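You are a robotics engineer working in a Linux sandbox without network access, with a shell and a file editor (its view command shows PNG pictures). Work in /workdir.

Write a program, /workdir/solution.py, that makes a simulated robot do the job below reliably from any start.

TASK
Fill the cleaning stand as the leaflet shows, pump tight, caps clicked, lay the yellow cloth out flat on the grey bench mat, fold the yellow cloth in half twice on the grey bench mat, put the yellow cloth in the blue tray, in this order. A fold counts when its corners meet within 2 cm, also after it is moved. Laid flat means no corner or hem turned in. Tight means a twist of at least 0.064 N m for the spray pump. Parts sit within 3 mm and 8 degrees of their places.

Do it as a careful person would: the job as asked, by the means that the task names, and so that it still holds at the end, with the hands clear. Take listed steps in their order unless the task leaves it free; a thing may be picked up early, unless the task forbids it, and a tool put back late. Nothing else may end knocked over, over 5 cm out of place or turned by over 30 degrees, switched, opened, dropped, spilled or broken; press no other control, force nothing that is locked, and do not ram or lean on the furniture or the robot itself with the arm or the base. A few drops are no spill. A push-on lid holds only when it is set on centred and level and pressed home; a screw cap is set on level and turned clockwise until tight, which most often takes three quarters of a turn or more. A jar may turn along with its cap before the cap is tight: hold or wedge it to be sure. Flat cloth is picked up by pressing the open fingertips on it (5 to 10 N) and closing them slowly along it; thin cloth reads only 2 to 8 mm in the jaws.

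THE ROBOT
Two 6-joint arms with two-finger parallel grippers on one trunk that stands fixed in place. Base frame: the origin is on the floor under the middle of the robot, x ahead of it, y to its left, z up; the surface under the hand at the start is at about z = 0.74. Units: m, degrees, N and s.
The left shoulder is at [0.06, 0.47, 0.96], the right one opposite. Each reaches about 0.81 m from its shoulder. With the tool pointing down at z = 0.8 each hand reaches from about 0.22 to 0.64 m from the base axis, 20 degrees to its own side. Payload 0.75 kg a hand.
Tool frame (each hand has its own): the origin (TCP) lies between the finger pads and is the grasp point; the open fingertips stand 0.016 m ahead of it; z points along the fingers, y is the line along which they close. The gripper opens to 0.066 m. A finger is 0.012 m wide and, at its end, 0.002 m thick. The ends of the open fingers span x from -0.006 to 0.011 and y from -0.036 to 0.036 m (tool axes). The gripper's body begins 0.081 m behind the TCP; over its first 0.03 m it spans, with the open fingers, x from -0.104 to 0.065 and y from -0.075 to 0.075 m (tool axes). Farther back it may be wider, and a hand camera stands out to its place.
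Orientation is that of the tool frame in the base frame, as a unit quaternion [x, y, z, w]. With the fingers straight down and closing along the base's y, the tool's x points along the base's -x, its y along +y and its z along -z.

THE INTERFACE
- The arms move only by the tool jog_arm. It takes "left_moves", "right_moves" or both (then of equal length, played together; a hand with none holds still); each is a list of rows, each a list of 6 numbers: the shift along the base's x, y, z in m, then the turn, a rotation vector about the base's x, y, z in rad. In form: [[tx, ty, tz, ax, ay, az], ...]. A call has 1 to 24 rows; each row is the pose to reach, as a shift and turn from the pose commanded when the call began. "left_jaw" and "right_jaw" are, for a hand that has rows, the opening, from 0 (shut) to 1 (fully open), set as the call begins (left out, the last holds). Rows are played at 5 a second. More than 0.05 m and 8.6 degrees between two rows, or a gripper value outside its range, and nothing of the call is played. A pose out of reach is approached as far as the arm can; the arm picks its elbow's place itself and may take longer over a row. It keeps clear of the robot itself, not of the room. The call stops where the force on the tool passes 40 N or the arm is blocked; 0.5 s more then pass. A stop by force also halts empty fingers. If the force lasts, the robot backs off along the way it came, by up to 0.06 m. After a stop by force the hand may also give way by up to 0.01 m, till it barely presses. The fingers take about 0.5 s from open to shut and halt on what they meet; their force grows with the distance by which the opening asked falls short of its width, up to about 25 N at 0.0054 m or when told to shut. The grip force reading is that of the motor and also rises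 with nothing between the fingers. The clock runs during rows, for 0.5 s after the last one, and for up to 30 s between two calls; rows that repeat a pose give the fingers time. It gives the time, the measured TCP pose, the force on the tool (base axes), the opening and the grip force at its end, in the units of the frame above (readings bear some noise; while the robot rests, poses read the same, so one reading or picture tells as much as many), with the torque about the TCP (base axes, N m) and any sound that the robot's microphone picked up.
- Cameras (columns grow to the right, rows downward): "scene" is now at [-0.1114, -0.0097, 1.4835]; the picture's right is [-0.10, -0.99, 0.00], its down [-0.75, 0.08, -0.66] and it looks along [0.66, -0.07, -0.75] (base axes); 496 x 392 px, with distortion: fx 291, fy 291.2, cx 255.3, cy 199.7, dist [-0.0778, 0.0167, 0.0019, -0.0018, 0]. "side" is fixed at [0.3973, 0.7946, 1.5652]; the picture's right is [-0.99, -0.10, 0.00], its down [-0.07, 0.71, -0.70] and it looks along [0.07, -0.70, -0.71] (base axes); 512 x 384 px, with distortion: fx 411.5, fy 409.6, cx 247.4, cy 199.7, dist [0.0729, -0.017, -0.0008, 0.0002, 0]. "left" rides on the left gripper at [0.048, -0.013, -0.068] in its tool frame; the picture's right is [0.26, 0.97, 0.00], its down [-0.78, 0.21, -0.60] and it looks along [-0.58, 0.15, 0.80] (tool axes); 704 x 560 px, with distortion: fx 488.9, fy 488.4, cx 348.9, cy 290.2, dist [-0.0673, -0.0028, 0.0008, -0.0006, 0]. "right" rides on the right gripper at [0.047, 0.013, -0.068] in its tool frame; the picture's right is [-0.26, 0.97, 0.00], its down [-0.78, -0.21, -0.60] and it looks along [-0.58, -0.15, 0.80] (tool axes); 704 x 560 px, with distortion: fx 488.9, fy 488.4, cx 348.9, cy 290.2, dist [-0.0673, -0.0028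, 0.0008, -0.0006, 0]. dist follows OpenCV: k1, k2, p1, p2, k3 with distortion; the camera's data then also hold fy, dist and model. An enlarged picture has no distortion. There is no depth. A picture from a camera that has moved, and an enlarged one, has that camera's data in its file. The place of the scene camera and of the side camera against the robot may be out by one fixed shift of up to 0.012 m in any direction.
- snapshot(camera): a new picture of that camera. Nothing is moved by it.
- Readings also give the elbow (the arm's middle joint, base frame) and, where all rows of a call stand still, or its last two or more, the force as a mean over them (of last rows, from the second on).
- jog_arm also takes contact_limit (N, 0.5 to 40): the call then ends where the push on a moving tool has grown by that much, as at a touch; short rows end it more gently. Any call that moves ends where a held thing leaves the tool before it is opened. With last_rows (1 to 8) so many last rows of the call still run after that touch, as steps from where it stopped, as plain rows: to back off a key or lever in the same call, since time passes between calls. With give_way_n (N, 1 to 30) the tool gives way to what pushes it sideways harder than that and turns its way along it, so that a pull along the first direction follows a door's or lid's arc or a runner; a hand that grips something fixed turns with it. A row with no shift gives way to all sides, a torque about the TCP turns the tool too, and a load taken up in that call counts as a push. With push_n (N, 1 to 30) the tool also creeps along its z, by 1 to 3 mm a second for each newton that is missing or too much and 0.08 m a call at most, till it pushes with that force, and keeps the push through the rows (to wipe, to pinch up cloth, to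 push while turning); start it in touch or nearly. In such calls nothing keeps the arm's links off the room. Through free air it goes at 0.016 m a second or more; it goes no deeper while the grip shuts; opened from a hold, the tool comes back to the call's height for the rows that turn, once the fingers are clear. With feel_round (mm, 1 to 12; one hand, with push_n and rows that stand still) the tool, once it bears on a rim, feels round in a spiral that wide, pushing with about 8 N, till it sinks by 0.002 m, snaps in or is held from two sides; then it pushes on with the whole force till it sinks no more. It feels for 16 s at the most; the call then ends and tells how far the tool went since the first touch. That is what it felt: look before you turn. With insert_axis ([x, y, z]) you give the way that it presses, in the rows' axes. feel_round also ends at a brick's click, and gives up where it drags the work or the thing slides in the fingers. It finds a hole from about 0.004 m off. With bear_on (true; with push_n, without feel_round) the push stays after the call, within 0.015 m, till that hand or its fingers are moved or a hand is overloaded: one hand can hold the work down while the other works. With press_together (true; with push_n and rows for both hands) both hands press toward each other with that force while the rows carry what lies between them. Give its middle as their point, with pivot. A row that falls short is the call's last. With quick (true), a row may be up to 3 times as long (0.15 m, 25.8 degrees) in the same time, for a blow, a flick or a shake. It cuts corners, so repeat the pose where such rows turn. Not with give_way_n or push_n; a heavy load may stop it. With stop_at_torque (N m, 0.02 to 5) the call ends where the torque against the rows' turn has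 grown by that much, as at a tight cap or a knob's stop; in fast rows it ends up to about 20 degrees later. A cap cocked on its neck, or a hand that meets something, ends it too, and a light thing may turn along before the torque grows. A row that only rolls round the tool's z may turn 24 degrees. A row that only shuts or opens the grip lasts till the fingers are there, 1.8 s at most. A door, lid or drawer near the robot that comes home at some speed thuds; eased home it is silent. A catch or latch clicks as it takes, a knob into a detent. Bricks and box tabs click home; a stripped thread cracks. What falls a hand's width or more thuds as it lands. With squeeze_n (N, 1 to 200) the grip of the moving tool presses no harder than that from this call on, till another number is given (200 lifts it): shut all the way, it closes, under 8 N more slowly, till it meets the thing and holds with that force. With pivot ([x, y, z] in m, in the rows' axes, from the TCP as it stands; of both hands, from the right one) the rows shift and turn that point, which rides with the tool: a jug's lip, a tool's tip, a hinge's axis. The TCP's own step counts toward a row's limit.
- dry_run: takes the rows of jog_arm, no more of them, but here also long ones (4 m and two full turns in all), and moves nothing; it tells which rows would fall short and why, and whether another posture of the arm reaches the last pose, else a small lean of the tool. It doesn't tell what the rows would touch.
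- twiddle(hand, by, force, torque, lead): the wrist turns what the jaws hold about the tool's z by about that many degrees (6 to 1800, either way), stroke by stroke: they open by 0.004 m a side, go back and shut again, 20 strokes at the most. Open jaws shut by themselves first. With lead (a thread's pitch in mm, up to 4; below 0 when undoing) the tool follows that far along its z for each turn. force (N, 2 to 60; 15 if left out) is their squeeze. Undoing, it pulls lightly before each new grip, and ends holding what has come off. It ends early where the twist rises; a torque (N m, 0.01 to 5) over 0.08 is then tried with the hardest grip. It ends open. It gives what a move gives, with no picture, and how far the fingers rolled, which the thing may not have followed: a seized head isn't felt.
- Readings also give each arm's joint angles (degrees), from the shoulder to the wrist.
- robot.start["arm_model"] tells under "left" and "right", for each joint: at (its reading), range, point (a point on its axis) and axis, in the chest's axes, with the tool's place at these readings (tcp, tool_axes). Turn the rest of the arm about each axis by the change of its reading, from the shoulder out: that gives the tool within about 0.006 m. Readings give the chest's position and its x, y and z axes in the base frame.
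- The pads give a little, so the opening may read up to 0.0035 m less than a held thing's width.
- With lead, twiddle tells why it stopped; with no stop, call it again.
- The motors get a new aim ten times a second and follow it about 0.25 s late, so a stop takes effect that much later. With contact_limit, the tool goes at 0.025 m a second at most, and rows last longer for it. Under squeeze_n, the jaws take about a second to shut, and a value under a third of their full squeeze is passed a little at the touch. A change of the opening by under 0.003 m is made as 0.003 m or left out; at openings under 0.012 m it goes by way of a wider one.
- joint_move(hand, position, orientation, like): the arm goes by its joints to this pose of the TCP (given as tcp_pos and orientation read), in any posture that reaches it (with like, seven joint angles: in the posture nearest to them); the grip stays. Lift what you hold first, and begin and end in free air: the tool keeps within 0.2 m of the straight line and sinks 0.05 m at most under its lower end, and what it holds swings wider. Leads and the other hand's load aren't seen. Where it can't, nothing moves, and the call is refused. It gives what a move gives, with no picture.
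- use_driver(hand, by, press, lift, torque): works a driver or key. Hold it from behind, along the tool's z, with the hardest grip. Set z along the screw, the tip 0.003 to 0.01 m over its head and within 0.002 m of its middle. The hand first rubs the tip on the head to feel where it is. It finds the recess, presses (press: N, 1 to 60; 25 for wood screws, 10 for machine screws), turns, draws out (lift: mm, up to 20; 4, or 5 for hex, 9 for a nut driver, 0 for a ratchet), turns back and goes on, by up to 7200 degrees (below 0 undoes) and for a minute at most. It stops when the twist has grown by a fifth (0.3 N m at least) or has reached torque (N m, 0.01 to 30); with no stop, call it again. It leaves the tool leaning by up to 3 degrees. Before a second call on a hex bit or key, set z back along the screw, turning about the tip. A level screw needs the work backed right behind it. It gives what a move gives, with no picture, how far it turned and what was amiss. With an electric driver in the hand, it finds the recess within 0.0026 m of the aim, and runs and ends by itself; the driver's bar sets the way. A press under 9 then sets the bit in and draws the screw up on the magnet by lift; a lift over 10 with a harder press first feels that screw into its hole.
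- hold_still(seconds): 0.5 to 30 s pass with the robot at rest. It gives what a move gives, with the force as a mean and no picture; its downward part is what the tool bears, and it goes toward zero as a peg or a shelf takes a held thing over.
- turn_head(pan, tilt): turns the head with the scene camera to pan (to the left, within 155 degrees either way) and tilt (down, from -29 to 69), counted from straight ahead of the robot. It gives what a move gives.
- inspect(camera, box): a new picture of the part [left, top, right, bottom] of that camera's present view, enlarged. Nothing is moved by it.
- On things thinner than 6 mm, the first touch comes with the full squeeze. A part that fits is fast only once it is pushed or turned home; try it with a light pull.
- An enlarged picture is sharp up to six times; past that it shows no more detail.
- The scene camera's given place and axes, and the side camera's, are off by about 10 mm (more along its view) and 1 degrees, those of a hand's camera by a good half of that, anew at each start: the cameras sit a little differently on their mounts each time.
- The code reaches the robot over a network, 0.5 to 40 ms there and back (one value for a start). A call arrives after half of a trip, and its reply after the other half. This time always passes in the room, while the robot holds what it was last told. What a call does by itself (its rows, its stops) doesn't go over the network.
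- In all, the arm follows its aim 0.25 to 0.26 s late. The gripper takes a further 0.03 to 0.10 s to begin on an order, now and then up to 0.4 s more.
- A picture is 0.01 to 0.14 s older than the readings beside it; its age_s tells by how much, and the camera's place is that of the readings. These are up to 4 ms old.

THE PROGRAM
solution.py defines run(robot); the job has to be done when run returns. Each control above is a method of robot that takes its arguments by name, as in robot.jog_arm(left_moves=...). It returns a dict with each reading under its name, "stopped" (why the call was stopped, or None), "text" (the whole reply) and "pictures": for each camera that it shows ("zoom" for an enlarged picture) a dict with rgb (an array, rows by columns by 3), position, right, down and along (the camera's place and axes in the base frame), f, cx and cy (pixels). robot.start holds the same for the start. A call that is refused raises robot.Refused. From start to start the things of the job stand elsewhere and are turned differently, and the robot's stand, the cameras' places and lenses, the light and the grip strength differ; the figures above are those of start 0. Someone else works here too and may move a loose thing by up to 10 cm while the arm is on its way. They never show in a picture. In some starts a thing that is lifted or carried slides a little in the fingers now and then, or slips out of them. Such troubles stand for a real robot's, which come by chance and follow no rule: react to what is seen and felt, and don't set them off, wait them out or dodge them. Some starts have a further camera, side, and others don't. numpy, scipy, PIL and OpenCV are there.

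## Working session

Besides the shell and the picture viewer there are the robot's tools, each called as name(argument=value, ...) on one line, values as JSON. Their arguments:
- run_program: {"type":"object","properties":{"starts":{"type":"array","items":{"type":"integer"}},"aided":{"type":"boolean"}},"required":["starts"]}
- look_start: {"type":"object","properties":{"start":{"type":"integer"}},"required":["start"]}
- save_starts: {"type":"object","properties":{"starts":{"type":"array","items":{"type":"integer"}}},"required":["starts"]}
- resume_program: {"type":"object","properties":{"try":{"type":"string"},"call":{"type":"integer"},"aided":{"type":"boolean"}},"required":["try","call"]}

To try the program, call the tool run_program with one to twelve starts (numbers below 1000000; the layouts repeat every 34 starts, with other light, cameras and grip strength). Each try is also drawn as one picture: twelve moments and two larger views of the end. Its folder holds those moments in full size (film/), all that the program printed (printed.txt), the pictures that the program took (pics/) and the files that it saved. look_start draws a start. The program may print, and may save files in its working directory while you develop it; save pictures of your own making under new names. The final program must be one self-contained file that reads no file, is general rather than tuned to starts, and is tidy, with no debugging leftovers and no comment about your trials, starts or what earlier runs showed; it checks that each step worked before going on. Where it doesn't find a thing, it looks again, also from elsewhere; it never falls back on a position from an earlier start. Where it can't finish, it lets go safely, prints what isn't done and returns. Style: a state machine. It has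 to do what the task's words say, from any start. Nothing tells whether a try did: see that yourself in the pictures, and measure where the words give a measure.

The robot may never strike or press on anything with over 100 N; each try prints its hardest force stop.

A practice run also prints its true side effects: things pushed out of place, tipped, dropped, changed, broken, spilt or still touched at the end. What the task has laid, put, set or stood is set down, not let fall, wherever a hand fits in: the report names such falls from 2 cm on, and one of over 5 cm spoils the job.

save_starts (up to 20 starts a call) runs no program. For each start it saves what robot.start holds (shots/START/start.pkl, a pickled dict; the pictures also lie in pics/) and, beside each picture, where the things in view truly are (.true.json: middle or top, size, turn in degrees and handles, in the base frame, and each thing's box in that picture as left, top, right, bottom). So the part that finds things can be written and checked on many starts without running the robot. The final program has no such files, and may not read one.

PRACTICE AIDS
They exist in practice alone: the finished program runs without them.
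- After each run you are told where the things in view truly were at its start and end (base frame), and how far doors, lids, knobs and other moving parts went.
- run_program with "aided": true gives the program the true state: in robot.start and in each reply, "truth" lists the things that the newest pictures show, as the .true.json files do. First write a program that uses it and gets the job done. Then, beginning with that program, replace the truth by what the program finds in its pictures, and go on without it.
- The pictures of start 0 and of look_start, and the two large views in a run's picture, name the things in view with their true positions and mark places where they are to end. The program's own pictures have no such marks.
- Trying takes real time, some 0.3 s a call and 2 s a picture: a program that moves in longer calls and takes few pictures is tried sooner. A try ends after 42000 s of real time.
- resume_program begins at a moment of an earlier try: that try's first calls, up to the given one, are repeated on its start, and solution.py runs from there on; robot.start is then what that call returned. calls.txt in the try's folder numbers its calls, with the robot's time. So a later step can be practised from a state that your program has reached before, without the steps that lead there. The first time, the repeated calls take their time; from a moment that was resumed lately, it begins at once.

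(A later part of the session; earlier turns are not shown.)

run_program(starts=[512,514,517,519,523,524,525,527,529,530])

```text
start 512: the program ran to its end; ended at 788 s after 562 calls; force stops 0; side effects: none; picture: runs/044_start512/film.png
truly, at the start (base frame, m): spray bottle middle [0.359, 0.212, 0.781], turned 93.0 degrees; swab tube middle [0.382, -0.088, 0.778], turned -113.0 degrees; dust blower middle [0.312, 0.133, 0.799], turned -133.0 degrees; dust brush middle [0.429, 0.113, 0.799], turned -80.0 degrees; spray pump middle [0.325, 0.288, 0.753], turned 158.0 degrees; blue cap middle [0.378, -0.043, 0.751], turned -100.0 degrees; green cap middle [0.427, 0.266, 0.748], turned 80.0 degrees; yellow cloth middle [0.484, -0.208, 0.758], its own corners [[0.451, -0.119, 0.743], [0.521, -0.189, 0.743], [0.607, -0.284, 0.765], [0.352, -0.252, 0.743]], 37% lying open; grey bench mat top [0.595, -0.12, 0.74], turned -90.0 degrees; care tray top [0.445, -0.432, 0.744], turned -90.0 degrees; drilled block middle [0.434, 0.083, 0.772], turned -80.0 degrees; blue tray middle [0.445, -0.432, 0.751], turned -90.0 degrees; leaflet middle [0.713, 0.092, 0.873], turned -77.0 degrees
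truly, at the end (base frame, m): spray bottle middle [0.549, 0.206, 0.786], turned -89.0 degrees; swab tube middle [0.549, 0.122, 0.783], turned -17.0 degrees; dust blower middle [0.549, 0.077, 0.804], turned 23.0 degrees; dust brush middle [0.549, 0.158, 0.8], turned -116.0 degrees; spray pump middle [0.549, 0.206, 0.803], turned -7.0 degrees; blue cap middle [0.549, 0.206, 0.841], turned -64.0 degrees; green cap middle [0.549, 0.122, 0.819], turned 22.0 degrees; yellow cloth middle [0.446, -0.429, 0.756], its own corners [[0.518, -0.501, 0.764], [0.516, -0.5, 0.756], [0.502, -0.504, 0.747], [0.503, -0.504, 0.771]], 27% lying open; grey bench mat top [0.595, -0.12, 0.74], turned -90.0 degrees; care tray top [0.445, -0.432, 0.744], turned -90.0 degrees; phone frame middle [0.345, 0.495, 0.756], turned -90.0 degrees; thumb nut middle [0.385, 0.657, 0.751], turned -90.0 degrees; press bar middle [0.313, 0.745, 0.756], turned -90.0 degrees; blue tray middle [0.445, -0.432, 0.751], turned -90.0 degrees; press parts board middle [0.353, 0.745, 0.746], turned -90.0 degrees; glass back middle [0.45, 0.495, 0.753], turned -90.0 degrees
Trouble in tighten: the stroke was cut short.
Trouble in tighten: the stroke was cut short.
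Trouble in tighten: the stroke was cut short.
Trouble in tighten: the stroke was cut short.
Trouble in tighten: the stroke was cut short.
Trouble in tighten: the stroke was cut short.
Trouble in tighten: the stroke was cut short.
Trouble in spread: the move was stopped: stopped in row 4 (right hand): the held thing left the tool; the commanded pose is now the measured one.
After fold 1 the corners lie within 13 mm of each other.
After fold 2 the corners lie within 12 mm of each other.
After fold 2 the corners lie within 18 mm of each other.
The job is done.

start 514: the program ran to its end; ended at 548 s after 390 calls; force stops 0; side effects: none; picture: runs/044_start514/film.png
truly, at the start (base frame, m): spray bottle middle [0.468, 0.112, 0.781], turned -49.0 degrees; swab tube middle [0.382, -0.029, 0.778], turned 61.0 degrees; dust blower middle [0.436, 0.243, 0.799], turned -73.0 degrees; dust brush middle [0.308, 0.294, 0.799], turned -95.0 degrees; spray pump middle [0.317, 0.069, 0.753], turned -139.0 degrees; blue cap middle [0.391, 0.063, 0.751], turned 61.0 degrees; green cap middle [0.527, 0.338, 0.748], turned 148.0 degrees; yellow cloth middle [0.451, -0.13, 0.757], its own corners [[0.428, -0.039, 0.743], [0.486, -0.118, 0.743], [0.571, -0.22, 0.743], [0.319, -0.146, 0.743]], 37% lying open; grey bench mat top [0.595, -0.07, 0.74], turned -90.0 degrees; care tray top [0.445, -0.382, 0.744], turned -90.0 degrees; drilled block middle [0.305, 0.264, 0.772], turned -95.0 degrees; leaflet middle [0.715, 0.164, 0.873], turned -75.0 degrees; blue tray middle [0.445, -0.382, 0.751], turned -90.0 degrees; phone frame middle [0.345, 0.545, 0.756], turned -90.0 degrees; glass back middle [0.45, 0.545, 0.753], turned -90.0 degrees; large parts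 board middle [0.463, 0.545, 0.746], turned -90.0 degrees
truly, at the end (base frame, m): spray bottle middle [0.549, 0.257, 0.786], turned -94.0 degrees; swab tube middle [0.549, 0.173, 0.783], turned -154.0 degrees; dust blower middle [0.549, 0.128, 0.804], turned 59.0 degrees; dust brush middle [0.549, 0.209, 0.8], turned -129.0 degrees; spray pump middle [0.549, 0.257, 0.803], turned 41.0 degrees; blue cap middle [0.549, 0.257, 0.841], turned 86.0 degrees; green cap middle [0.549, 0.173, 0.819], turned 8.0 degrees; yellow cloth middle [0.43, -0.379, 0.756], its own corners [[0.504, -0.451, 0.762], [0.501, -0.452, 0.752], [0.491, -0.452, 0.747], [0.487, -0.45, 0.776]], 27% lying open; grey bench mat top [0.595, -0.07, 0.74], turned -90.0 degrees; care tray top [0.445, -0.382, 0.744], turned -90.0 degrees; phone frame middle [0.345, 0.545, 0.756], turned -90.0 degrees; thumb nut middle [0.385, 0.707, 0.751], turned -90.0 degrees; glass back middle [0.45, 0.545, 0.753], turned -90.0 degrees; large parts board middle [0.463, 0.545, 0.746], turned -90.0 degrees; press bar middle [0.313, 0.795, 0.756], turned -90.0 degrees; blue tray middle [0.445, -0.382, 0.751], turned -90.0 degrees
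After fold 1 the corners lie within 10 mm of each other.
After fold 2 the corners lie within 15 mm of each other.
After fold 2 the corners lie within 15 mm of each other.
The job is done.

start 517: the program ran to its end; ended at 870 s after 618 calls; force stops 0; side effects: none; picture: runs/044_start517/film.png
truly, at the start (base frame, m): spray bottle middle [0.441, 0.205, 0.781], turned -61.0 degrees; swab tube middle [0.547, -0.084, 0.778], turned 45.0 degrees; dust blower middle [0.318, 0.243, 0.799], turned 152.0 degrees; dust brush middle [0.303, 0.165, 0.799], turned -86.0 degrees; spray pump middle [0.419, 0.037, 0.753], turned -131.0 degrees; blue cap middle [0.425, -0.055, 0.751], turned -88.0 degrees; green cap middle [0.342, 0.001, 0.748], turned -79.0 degrees; yellow cloth middle [0.525, -0.199, 0.759], its own corners [[0.479, -0.112, 0.743], [0.561, -0.195, 0.743], [0.65, -0.286, 0.743], [0.405, -0.24, 0.743]], 36% lying open; grey bench mat top [0.595, -0.12, 0.74], turned -90.0 degrees; care tray top [0.445, -0.432, 0.744], turned -90.0 degrees; drilled block middle [0.305, 0.135, 0.772], turned -86.0 degrees; blue tray middle [0.445, -0.432, 0.751], turned -90.0 degrees
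truly, at the end (base frame, m): spray bottle middle [0.549, 0.207, 0.786], turned 116.0 degrees; swab tube middle [0.549, 0.123, 0.783], turned 24.0 degrees; dust blower middle [0.55, 0.077, 0.804], turned -59.0 degrees; dust brush middle [0.549, 0.159, 0.8], turned -97.0 degrees; spray pump middle [0.549, 0.207, 0.803], turned 32.0 degrees; blue cap middle [0.549, 0.207, 0.841], turned -50.0 degrees; green cap middle [0.549, 0.123, 0.819], turned -97.0 degrees; yellow cloth middle [0.444, -0.432, 0.756], its own corners [[0.502, -0.503, 0.771], [0.508, -0.507, 0.747], [0.515, -0.507, 0.752], [0.516, -0.5, 0.764]], 26% lying open; grey bench mat top [0.595, -0.12, 0.74], turned -90.0 degrees; care tray top [0.445, -0.432, 0.744], turned -90.0 degrees; phone frame middle [0.345, 0.495, 0.756], turned -90.0 degrees; thumb nut middle [0.385, 0.657, 0.751], turned -90.0 degrees; press bar middle [0.313, 0.745, 0.756], turned -90.0 degrees; blue tray middle [0.445, -0.432, 0.751], turned -90.0 degrees; glass back middle [0.45, 0.495, 0.753], turned -90.0 degrees; press parts board middle [0.353, 0.745, 0.746], turned -90.0 degrees
Trouble in mount: the swab tube is not in its place.
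After fold 1 the corners lie within 8 mm of each other.
After fold 2 the corners lie within 29 mm of each other.
After fold 1 the corners lie within 13 mm of each other.
After fold 2 the corners lie within 15 mm of each other.
After fold 2 the corners lie within 17 mm of each other.
The job is done.

start 519: the program ran to its end; ended at 1253 s after 844 calls; force stops 0; side effects: none; picture: runs/044_start519/film.png
truly, at the start (base frame, m): spray bottle middle [0.434, 0.185, 0.781], turned -145.0 degrees; swab tube middle [0.471, 0.095, 0.778], turned 72.0 degrees; dust blower middle [0.303, 0.324, 0.799], turned 167.0 degrees; dust brush middle [0.312, 0.241, 0.799], turned -102.0 degrees; spray pump middle [0.474, 0.368, 0.753], turned 137.0 degrees; blue cap middle [0.436, 0.038, 0.751], turned -94.0 degrees; green cap middle [0.321, -0.06, 0.748], turned 46.0 degrees; yellow cloth middle [0.53, -0.114, 0.757], its own corners [[0.49, -0.018, 0.743], [0.564, -0.094, 0.743], [0.645, -0.236, 0.756], [0.41, -0.124, 0.743]], 38% lying open; grey bench mat top [0.595, -0.07, 0.74], turned -90.0 degrees; care tray top [0.445, -0.382, 0.744], turned -90.0 degrees; drilled block middle [0.305, 0.212, 0.772], turned -102.0 degrees; blue tray middle [0.445, -0.382, 0.751], turned -90.0 degrees
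truly, at the end (base frame, m): spray bottle middle [0.549, 0.257, 0.786], turned -171.0 degrees; swab tube middle [0.549, 0.173, 0.783], turned 37.0 degrees; dust blower middle [0.55, 0.127, 0.804], turned -60.0 degrees; dust brush middle [0.549, 0.209, 0.8], turned -127.0 degrees; spray pump middle [0.549, 0.257, 0.803], turned 45.0 degrees; blue cap middle [0.549, 0.257, 0.841], turned -42.0 degrees; green cap middle [0.549, 0.173, 0.819], turned 24.0 degrees; yellow cloth middle [0.438, -0.385, 0.756], its own corners [[0.512, -0.448, 0.773], [0.502, -0.452, 0.747], [0.518, -0.449, 0.75], [0.518, -0.446, 0.756]], 27% lying open; grey bench mat top [0.595, -0.07, 0.74], turned -90.0 degrees; care tray top [0.445, -0.382, 0.744], turned -90.0 degrees; phone frame middle [0.345, 0.545, 0.756], turned -90.0 degrees; thumb nut middle [0.385, 0.707, 0.751], turned -90.0 degrees; glass back middle [0.45, 0.545, 0.753], turned -90.0 degrees; press bar middle [0.313, 0.795, 0.756], turned -90.0 degrees; large parts board middle [0.464, 0.545, 0.746], turned -90.0 degrees; blue tray middle [0.445, -0.382, 0.751], turned -90.0 degrees
After fold 1 the corners lie within 18 mm of each other.
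After fold 2 the corners lie within 19 mm of each other.
Trouble in unfold: the move was stopped: stopped in row 3 (right hand): the held thing left the tool; the commanded pose is now the measured one.
After fold 2 the corners lie within 16 mm of each other.
After fold 2 the corners lie within 23 mm of each other.
After fold 1 the corners lie within 14 mm of each other.
After fold 2 the corners lie within 27 mm of each other.
Trouble in unfold: the cloth has slipped out of the fingers.
After fold 2 the corners lie within 25 mm of each other.
After fold 1 the corners lie within 13 mm of each other.
After fold 2 the corners lie within 16 mm of each other.
After fold 2 the corners lie within 18 mm of each other.
The job is done.

start 523: the program ran to its end; ended at 552 s after 386 calls; force stops 0; side effects: none; picture: runs/044_start523/film.png
truly, at the start (base frame, m): spray bottle middle [0.391, 0.284, 0.781], turned -22.0 degrees; swab tube middle [0.342, 0.107, 0.778], turned -108.0 degrees; dust blower middle [0.465, 0.318, 0.799], turned 10.0 degrees; dust brush middle [0.295, 0.323, 0.799], turned -86.0 degrees; spray pump middle [0.425, 0.2, 0.753], turned 164.0 degrees; blue cap middle [0.366, 0.369, 0.751], turned 103.0 degrees; green cap middle [0.517, 0.06, 0.748], turned -92.0 degrees; yellow cloth middle [0.525, -0.086, 0.758], its own corners [[0.541, 0.012, 0.743], [0.565, -0.095, 0.743], [0.574, -0.218, 0.783], [0.42, -0.029, 0.743]], 33% lying open; grey bench mat top [0.595, -0.07, 0.74], turned -90.0 degrees; care tray top [0.445, -0.382, 0.744], turned -90.0 degrees; drilled block middle [0.297, 0.293, 0.772], turned -86.0 degrees; blue tray middle [0.445, -0.382, 0.751], turned -90.0 degrees
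truly, at the end (base frame, m): spray bottle middle [0.549, 0.257, 0.786], turned -50.0 degrees; swab tube middle [0.549, 0.173, 0.783], turned -155.0 degrees; dust blower middle [0.548, 0.127, 0.804], turned 129.0 degrees; dust brush middle [0.55, 0.209, 0.8], turned -135.0 degrees; spray pump middle [0.549, 0.257, 0.803], turned 41.0 degrees; blue cap middle [0.549, 0.257, 0.841], turned -172.0 degrees; green cap middle [0.549, 0.173, 0.819], turned -93.0 degrees; yellow cloth middle [0.445, -0.381, 0.756], its own corners [[0.516, -0.451, 0.766], [0.515, -0.46, 0.752], [0.506, -0.457, 0.747], [0.5, -0.449, 0.775]], 27% lying open; grey bench mat top [0.595, -0.07, 0.74], turned -90.0 degrees; care tray top [0.445, -0.382, 0.744], turned -90.0 degrees; phone frame middle [0.345, 0.545, 0.756], turned -90.0 degrees; thumb nut middle [0.385, 0.707, 0.751], turned -90.0 degrees; glass back middle [0.45, 0.545, 0.753], turned -90.0 degrees; large parts board middle [0.464, 0.545, 0.746], turned -90.0 degrees; press bar middle [0.313, 0.795, 0.756], turned -90.0 degrees; blue tray middle [0.445, -0.382, 0.751], turned -90.0 degrees
After fold 1 the corners lie within 6 mm of each other.
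After fold 2 the corners lie within 16 mm of each other.
After fold 2 the corners lie within 16 mm of each other.
The job is done.

start 524: the program ran to its end; ended at 1593 s after 1066 calls; force stops 0; side effects: none; picture: runs/044_start524/film.png
truly, at the start (base frame, m): spray bottle middle [0.361, 0.351, 0.781], turned -55.0 degrees; swab tube middle [0.46, 0.197, 0.778], turned -110.0 degrees; dust blower middle [0.478, 0.113, 0.799], turned -26.0 degrees; dust brush middle [0.324, 0.21, 0.799], turned -84.0 degrees; spray pump middle [0.402, 0.021, 0.753], turned -81.0 degrees; blue cap middle [0.464, 0.266, 0.751], turned 18.0 degrees; green cap middle [0.316, 0.015, 0.748], turned 34.0 degrees; yellow cloth middle [0.551, -0.121, 0.757], its own corners [[0.512, -0.031, 0.743], [0.583, -0.104, 0.743], [0.676, -0.196, 0.743], [0.519, -0.124, 0.754]], 34% lying open; grey bench mat top [0.595, -0.07, 0.74], turned -90.0 degrees; care tray top [0.445, -0.382, 0.744], turned -90.0 degrees; drilled block middle [0.327, 0.18, 0.772], turned -84.0 degrees; blue tray middle [0.445, -0.382, 0.751], turned -90.0 degrees
truly, at the end (base frame, m): spray bottle middle [0.549, 0.257, 0.786], turned -131.0 degrees; swab tube middle [0.549, 0.173, 0.783], turned -159.0 degrees; dust blower middle [0.549, 0.128, 0.804], turned 49.0 degrees; dust brush middle [0.549, 0.209, 0.8], turned -107.0 degrees; spray pump middle [0.549, 0.257, 0.803], turned 23.0 degrees; blue cap middle [0.549, 0.257, 0.841], turned -41.0 degrees; green cap middle [0.549, 0.173, 0.819], turned 26.0 degrees; yellow cloth middle [0.446, -0.383, 0.756], its own corners [[0.52, -0.454, 0.763], [0.503, -0.458, 0.771], [0.507, -0.458, 0.748], [0.519, -0.447, 0.756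]], 27% lying open; grey bench mat top [0.595, -0.07, 0.74], turned -90.0 degrees; care tray top [0.445, -0.382, 0.744], turned -90.0 degrees; phone frame middle [0.345, 0.545, 0.756], turned -90.0 degrees; thumb nut middle [0.385, 0.707, 0.751], turned -90.0 degrees; glass back middle [0.45, 0.545, 0.753], turned -90.0 degrees; press bar middle [0.313, 0.795, 0.756], turned -90.0 degrees; large parts board middle [0.464, 0.545, 0.746], turned -90.0 degrees; blue tray middle [0.445, -0.382, 0.751], turned -90.0 degrees
Trouble in tighten: the stroke was cut short.
Trouble in tighten: the stroke was cut short.
After fold 1 the corners lie within 10 mm of each other.
After fold 2 the corners lie within 17 mm of each other.
After fold 2 the corners lie within 21 mm of each other.
After fold 1 the corners lie within 10 mm of each other.
After fold 2 the corners lie within 21 mm of each other.
Trouble in unfold: the move was stopped: stopped in row 3 (right hand): the held thing left the tool; the commanded pose is now the measured one.
After fold 2 the corners lie within 20 mm of each other.
Trouble in unfold: the cloth has slipped out of the fingers.
After fold 2 the corners lie within 20 mm of each other.
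Trouble in unfold: the move was stopped: stopped in row 8 (right hand): the held thing left the tool; the commanded pose is now the measured one.
After fold 1 the corners lie within 12 mm of each other.
After fold 2 the corners lie within 16 mm of each other.
After fold 2 the corners lie within 18 mm of each other.
The job is done.

start 525: the program ran to its end; ended at 2280 s after 1502 calls; force stops 0; side effects: none; picture: runs/044_start525/film.png
truly, at the start (base frame, m): spray bottle middle [0.466, 0.103, 0.781], turned 27.0 degrees; swab tube middle [0.468, 0.26, 0.778], turned 50.0 degrees; dust blower middle [0.358, 0.317, 0.799], turned -67.0 degrees; dust brush middle [0.312, 0.191, 0.799], turned -92.0 degrees; spray pump middle [0.332, 0.025, 0.753], turned -118.0 degrees; blue cap middle [0.442, 0.164, 0.751], turned 133.0 degrees; green cap middle [0.399, 0.049, 0.748], turned 65.0 degrees; yellow cloth middle [0.42, -0.142, 0.763], its own corners [[0.398, -0.06, 0.743], [0.448, -0.143, 0.743], [0.534, -0.228, 0.754], [0.303, -0.118, 0.752]], 24% lying open; grey bench mat top [0.595, -0.07, 0.74], turned -90.0 degrees; care tray top [0.445, -0.382, 0.744], turned -90.0 degrees; drilled block middle [0.311, 0.161, 0.772], turned -92.0 degrees; blue tray middle [0.445, -0.382, 0.751], turned -90.0 degrees; leaflet middle [0.728, 0.116, 0.873], turned -91.0 degrees
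truly, at the end (base frame, m): spray bottle middle [0.549, 0.257, 0.786], turned 27.0 degrees; swab tube middle [0.549, 0.173, 0.783], turned -10.0 degrees; dust blower middle [0.549, 0.127, 0.804], turned 53.0 degrees; dust brush middle [0.548, 0.209, 0.8], turned -116.0 degrees; spray pump middle [0.549, 0.257, 0.803], turned 125.0 degrees; blue cap middle [0.549, 0.257, 0.841], turned 146.0 degrees; green cap middle [0.549, 0.173, 0.819], turned 40.0 degrees; yellow cloth middle [0.444, -0.382, 0.756], its own corners [[0.511, -0.454, 0.747], [0.516, -0.451, 0.752], [0.517, -0.45, 0.759], [0.501, -0.456, 0.769]], 26% lying open; grey bench mat top [0.595, -0.07, 0.74], turned -90.0 degrees; care tray top [0.445, -0.382, 0.744], turned -90.0 degrees; phone frame middle [0.345, 0.545, 0.756], turned -90.0 degrees; thumb nut middle [0.385, 0.707, 0.751], turned -90.0 degrees; glass back middle [0.45, 0.545, 0.753], turned -90.0 degrees; large parts board middle [0.463, 0.545, 0.746], turned -90.0 degrees; press bar middle [0.313, 0.795, 0.756], turned -90.0 degrees; blue tray middle [0.445, -0.382, 0.751], turned -90.0 degrees
Trouble in spread: the cloth has slipped out of the fingers.
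Trouble in spread: the move was stopped: stopped in row 4 (left hand): the held thing left the tool; the commanded pose is now the measured one.
After fold 1 the corners lie within 11 mm of each other.
After fold 2 the corners lie within 19 mm of each other.
After fold 1 the corners lie within 10 mm of each other.
After fold 2 the corners lie within 17 mm of each other.
After fold 2 the corners lie within 19 mm of each other.
Trouble in spread: the cloth has slipped out of the fingers.
After fold 1 the corners lie within 13 mm of each other.
After fold 2 the corners lie within 19 mm of each other.
Trouble in unfold: the move was stopped: stopped in row 7 (right hand): the held thing left the tool; the commanded pose is now the measured one.
After fold 1 the corners lie within 11 mm of each other.
After fold 2 the corners lie within 19 mm of each other.
Trouble in unfold: the cloth has slipped out of the fingers.
After fold 2 the corners lie within 18 mm of each other.
After fold 1 the corners lie within 12 mm of each other.
After fold 2 the corners lie within 23 mm of each other.
After fold 1 the corners lie within 10 mm of each other.
After fold 2 the corners lie within 14 mm of each other.
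After fold 2 the corners lie within 16 mm of each other.
The job is done.

start 527: the program ran to its end; ended at 732 s after 526 calls; force stops 2, the hardest at 40 N; side effects: none; picture: runs/044_start527/film.png
truly, at the start (base frame, m): spray bottle middle [0.385, 0.347, 0.781], turned 96.0 degrees; swab tube middle [0.397, 0.189, 0.778], turned 99.0 degrees; dust blower middle [0.472, 0.377, 0.799], turned 67.0 degrees; dust brush middle [0.328, 0.253, 0.799], turned -101.0 degrees; spray pump middle [0.454, 0.092, 0.753], turned -116.0 degrees; blue cap middle [0.445, 0.167, 0.751], turned 9.0 degrees; green cap middle [0.388, 0.089, 0.748], turned 80.0 degrees; yellow cloth middle [0.527, -0.119, 0.761], its own corners [[0.512, -0.03, 0.743], [0.555, -0.118, 0.743], [0.626, -0.228, 0.744], [0.482, -0.084, 0.766]], 25% lying open; grey bench mat top [0.595, -0.07, 0.74], turned -90.0 degrees; care tray top [0.445, -0.382, 0.744], turned -90.0 degrees; drilled block middle [0.322, 0.223, 0.772], turned -101.0 degrees; blue tray middle [0.445, -0.382, 0.751], turned -90.0 degrees; leaflet middle [0.701, 0.153, 0.873], turned -101.0 degrees
truly, at the end (base frame, m): spray bottle middle [0.549, 0.257, 0.786], turned 43.0 degrees; swab tube middle [0.549, 0.173, 0.783], turned 50.0 degrees; dust blower middle [0.548, 0.127, 0.804], turned 166.0 degrees; dust brush middle [0.549, 0.209, 0.8], turned -137.0 degrees; spray pump middle [0.549, 0.257, 0.803], turned 113.0 degrees; blue cap middle [0.549, 0.257, 0.841], turned 21.0 degrees; green cap middle [0.549, 0.173, 0.819], turned 67.0 degrees; yellow cloth middle [0.351, -0.372, 0.761], its own corners [[0.421, -0.449, 0.752], [0.412, -0.438, 0.747], [0.42, -0.421, 0.77], [0.433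, -0.415, 0.76]], 26% lying open; grey bench mat top [0.595, -0.07, 0.74], turned -90.0 degrees; care tray top [0.445, -0.382, 0.744], turned -90.0 degrees; phone frame middle [0.345, 0.545, 0.756], turned -90.0 degrees; thumb nut middle [0.385, 0.707, 0.751], turned -90.0 degrees; glass back middle [0.45, 0.545, 0.753], turned -90.0 degrees; large parts board middle [0.464, 0.545, 0.746], turned -90.0 degrees; press bar middle [0.313, 0.795, 0.756], turned -90.0 degrees; blue tray middle [0.445, -0.382, 0.751], turned -90.0 degrees
Trouble in tighten: the stroke was cut short.
Trouble in mount: the move was stopped: stopped in row 4 (left hand): the force on the tool passed its limit at 40 N (the readings are from after the stop); the commanded pose is now the measured one.
Trouble in recover: the dust blower did not stay where it was put.
Trouble in mount: the move was stopped: stopped in row 5 (left hand): the force on the tool passed its limit at 40 N (the readings are from after the stop); the commanded pose is now the measured one.
After fold 1 the corners lie within 14 mm of each other.
After fold 2 the corners lie within 16 mm of each other.
After fold 2 the corners lie within 14 mm of each other.
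The job is done.

start 529: the program ran to its end; ended at 880 s after 594 calls; force stops 0; side effects: none; picture: runs/044_start529/film.png
truly, at the start (base frame, m): spray bottle middle [0.426, 0.348, 0.781], turned -175.0 degrees; swab tube middle [0.38, 0.115, 0.778], turned -125.0 degrees; dust blower middle [0.489, 0.276, 0.799], turned 63.0 degrees; dust brush middle [0.293, 0.269, 0.799], turned -85.0 degrees; spray pump middle [0.378, 0.339, 0.751], turned -105.0 degrees; blue cap middle [0.435, 0.163, 0.751], turned 122.0 degrees; green cap middle [0.479, 0.028, 0.748], turned 143.0 degrees; yellow cloth middle [0.409, -0.135, 0.761], its own corners [[0.372, -0.052, 0.743], [0.435, -0.129, 0.743], [0.534, -0.214, 0.743], [0.341, -0.11, 0.75]], 25% lying open; grey bench mat top [0.595, -0.07, 0.74], turned -90.0 degrees; care tray top [0.445, -0.382, 0.744], turned -90.0 degrees; blue tray middle [0.445, -0.382, 0.751], turned -90.0 degrees; drilled block middle [0.295, 0.239, 0.772], turned -85.0 degrees; leaflet middle [0.755, 0.031, 0.873], turned -85.0 degrees
truly, at the end (base frame, m): spray bottle middle [0.549, 0.257, 0.786], turned -151.0 degrees; swab tube middle [0.549, 0.173, 0.783], turned -174.0 degrees; dust blower middle [0.548, 0.127, 0.804], turned -177.0 degrees; dust brush middle [0.549, 0.209, 0.8], turned -122.0 degrees; spray pump middle [0.549, 0.257, 0.803], turned 25.0 degrees; blue cap middle [0.549, 0.257, 0.841], turned 144.0 degrees; green cap middle [0.549, 0.173, 0.819], turned 103.0 degrees; yellow cloth middle [0.438, -0.383, 0.756], its own corners [[0.512, -0.453, 0.754], [0.512, -0.454, 0.764], [0.504, -0.455, 0.769], [0.498, -0.452, 0.747]], 26% lying open; grey bench mat top [0.595, -0.07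, 0.74], turned -90.0 degrees; care tray top [0.445, -0.385, 0.744], turned -90.0 degrees; phone frame middle [0.345, 0.545, 0.756], turned -90.0 degrees; thumb nut middle [0.385, 0.707, 0.751], turned -90.0 degrees; glass back middle [0.45, 0.545, 0.753], turned -90.0 degrees; press bar middle [0.313, 0.795, 0.756], turned -90.0 degrees; large parts board middle [0.464, 0.545, 0.746], turned -90.0 degrees; blue tray middle [0.445, -0.385, 0.751], turned -90.0 degrees
Trouble in tighten: the stroke was cut short.
After fold 1 the corners lie within 12 mm of each other.
After fold 2 the corners lie within 18 mm of each other.
After fold 1 the corners lie within 14 mm of each other.
After fold 2 the corners lie within 10 mm of each other.
After fold 2 the corners lie within 16 mm of each other.
The job is done.

start 530: the program ran to its end; ended at 2496 s after 1647 calls; force stops 0; side effects: none; picture: runs/044_start530/film.png
truly, at the start (base frame, m): spray bottle middle [0.486, 0.369, 0.781], turned 3.0 degrees; swab tube middle [0.313, 0.059, 0.778], turned 93.0 degrees; dust blower middle [0.302, 0.335, 0.799], turned -13.0 degrees; dust brush middle [0.352, 0.187, 0.799], turned -102.0 degrees; spray pump middle [0.396, -0.002, 0.753], turned 109.0 degrees; blue cap middle [0.465, 0.046, 0.751], turned 161.0 degrees; green cap middle [0.317, -0.057, 0.748], turned -99.0 degrees; yellow cloth middle [0.518, -0.155, 0.758], its own corners [[0.48, -0.06, 0.743], [0.549, -0.138, 0.743], [0.637, -0.253, 0.778], [0.387, -0.19, 0.743]], 38% lying open; grey bench mat top [0.595, -0.07, 0.74], turned -90.0 degrees; care tray top [0.445, -0.382, 0.744], turned -90.0 degrees; drilled block middle [0.346, 0.158, 0.772], turned -102.0 degrees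; blue tray middle [0.445, -0.382, 0.751], turned -90.0 degrees
truly, at the end (base frame, m): spray bottle middle [0.549, 0.257, 0.786], turned -38.0 degrees; swab tube middle [0.549, 0.173, 0.783], turned 68.0 degrees; dust blower middle [0.549, 0.128, 0.804], turned 106.0 degrees; dust brush middle [0.549, 0.21, 0.8], turned -126.0 degrees; spray pump middle [0.549, 0.257, 0.803], turned 42.0 degrees; blue cap middle [0.549, 0.257, 0.841], turned -178.0 degrees; green cap middle [0.549, 0.173, 0.819], turned -123.0 degrees; yellow cloth middle [0.437, -0.385, 0.756], its own corners [[0.511, -0.453, 0.752], [0.513, -0.454, 0.763], [0.502, -0.458, 0.774], [0.496, -0.454, 0.747]], 27% lying open; grey bench mat top [0.595, -0.07, 0.74], turned -90.0 degrees; care tray top [0.445, -0.382, 0.744], turned -90.0 degrees; phone frame middle [0.345, 0.545, 0.756], turned -90.0 degrees; thumb nut middle [0.385, 0.707, 0.751], turned -90.0 degrees; glass back middle [0.45, 0.545, 0.753], turned -90.0 degrees; large parts board middle [0.463, 0.545, 0.746], turned -90.0 degrees; press bar middle [0.313, 0.795, 0.756], turned -90.0 degrees; blue tray middle [0.445, -0.382, 0.751], turned -90.0 degrees
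After fold 1 the corners lie within 18 mm of each other.
After fold 1 the corners lie within 19 mm of each other.
After fold 1 the corners lie within 13 mm of each other.
After fold 2 the corners lie within 20 mm of each other.
After fold 1 the corners lie within 15 mm of each other.
After fold 2 the corners lie within 15 mm of each other.
After fold 2 the corners lie within 18 mm of each other.
After fold 1 the corners lie within 23 mm of each other.
After fold 1 the corners lie within 16 mm of each other.
After fold 2 the corners lie within 14 mm of each other.
After fold 2 the corners lie within 17 mm of each other.
The job is done.
```

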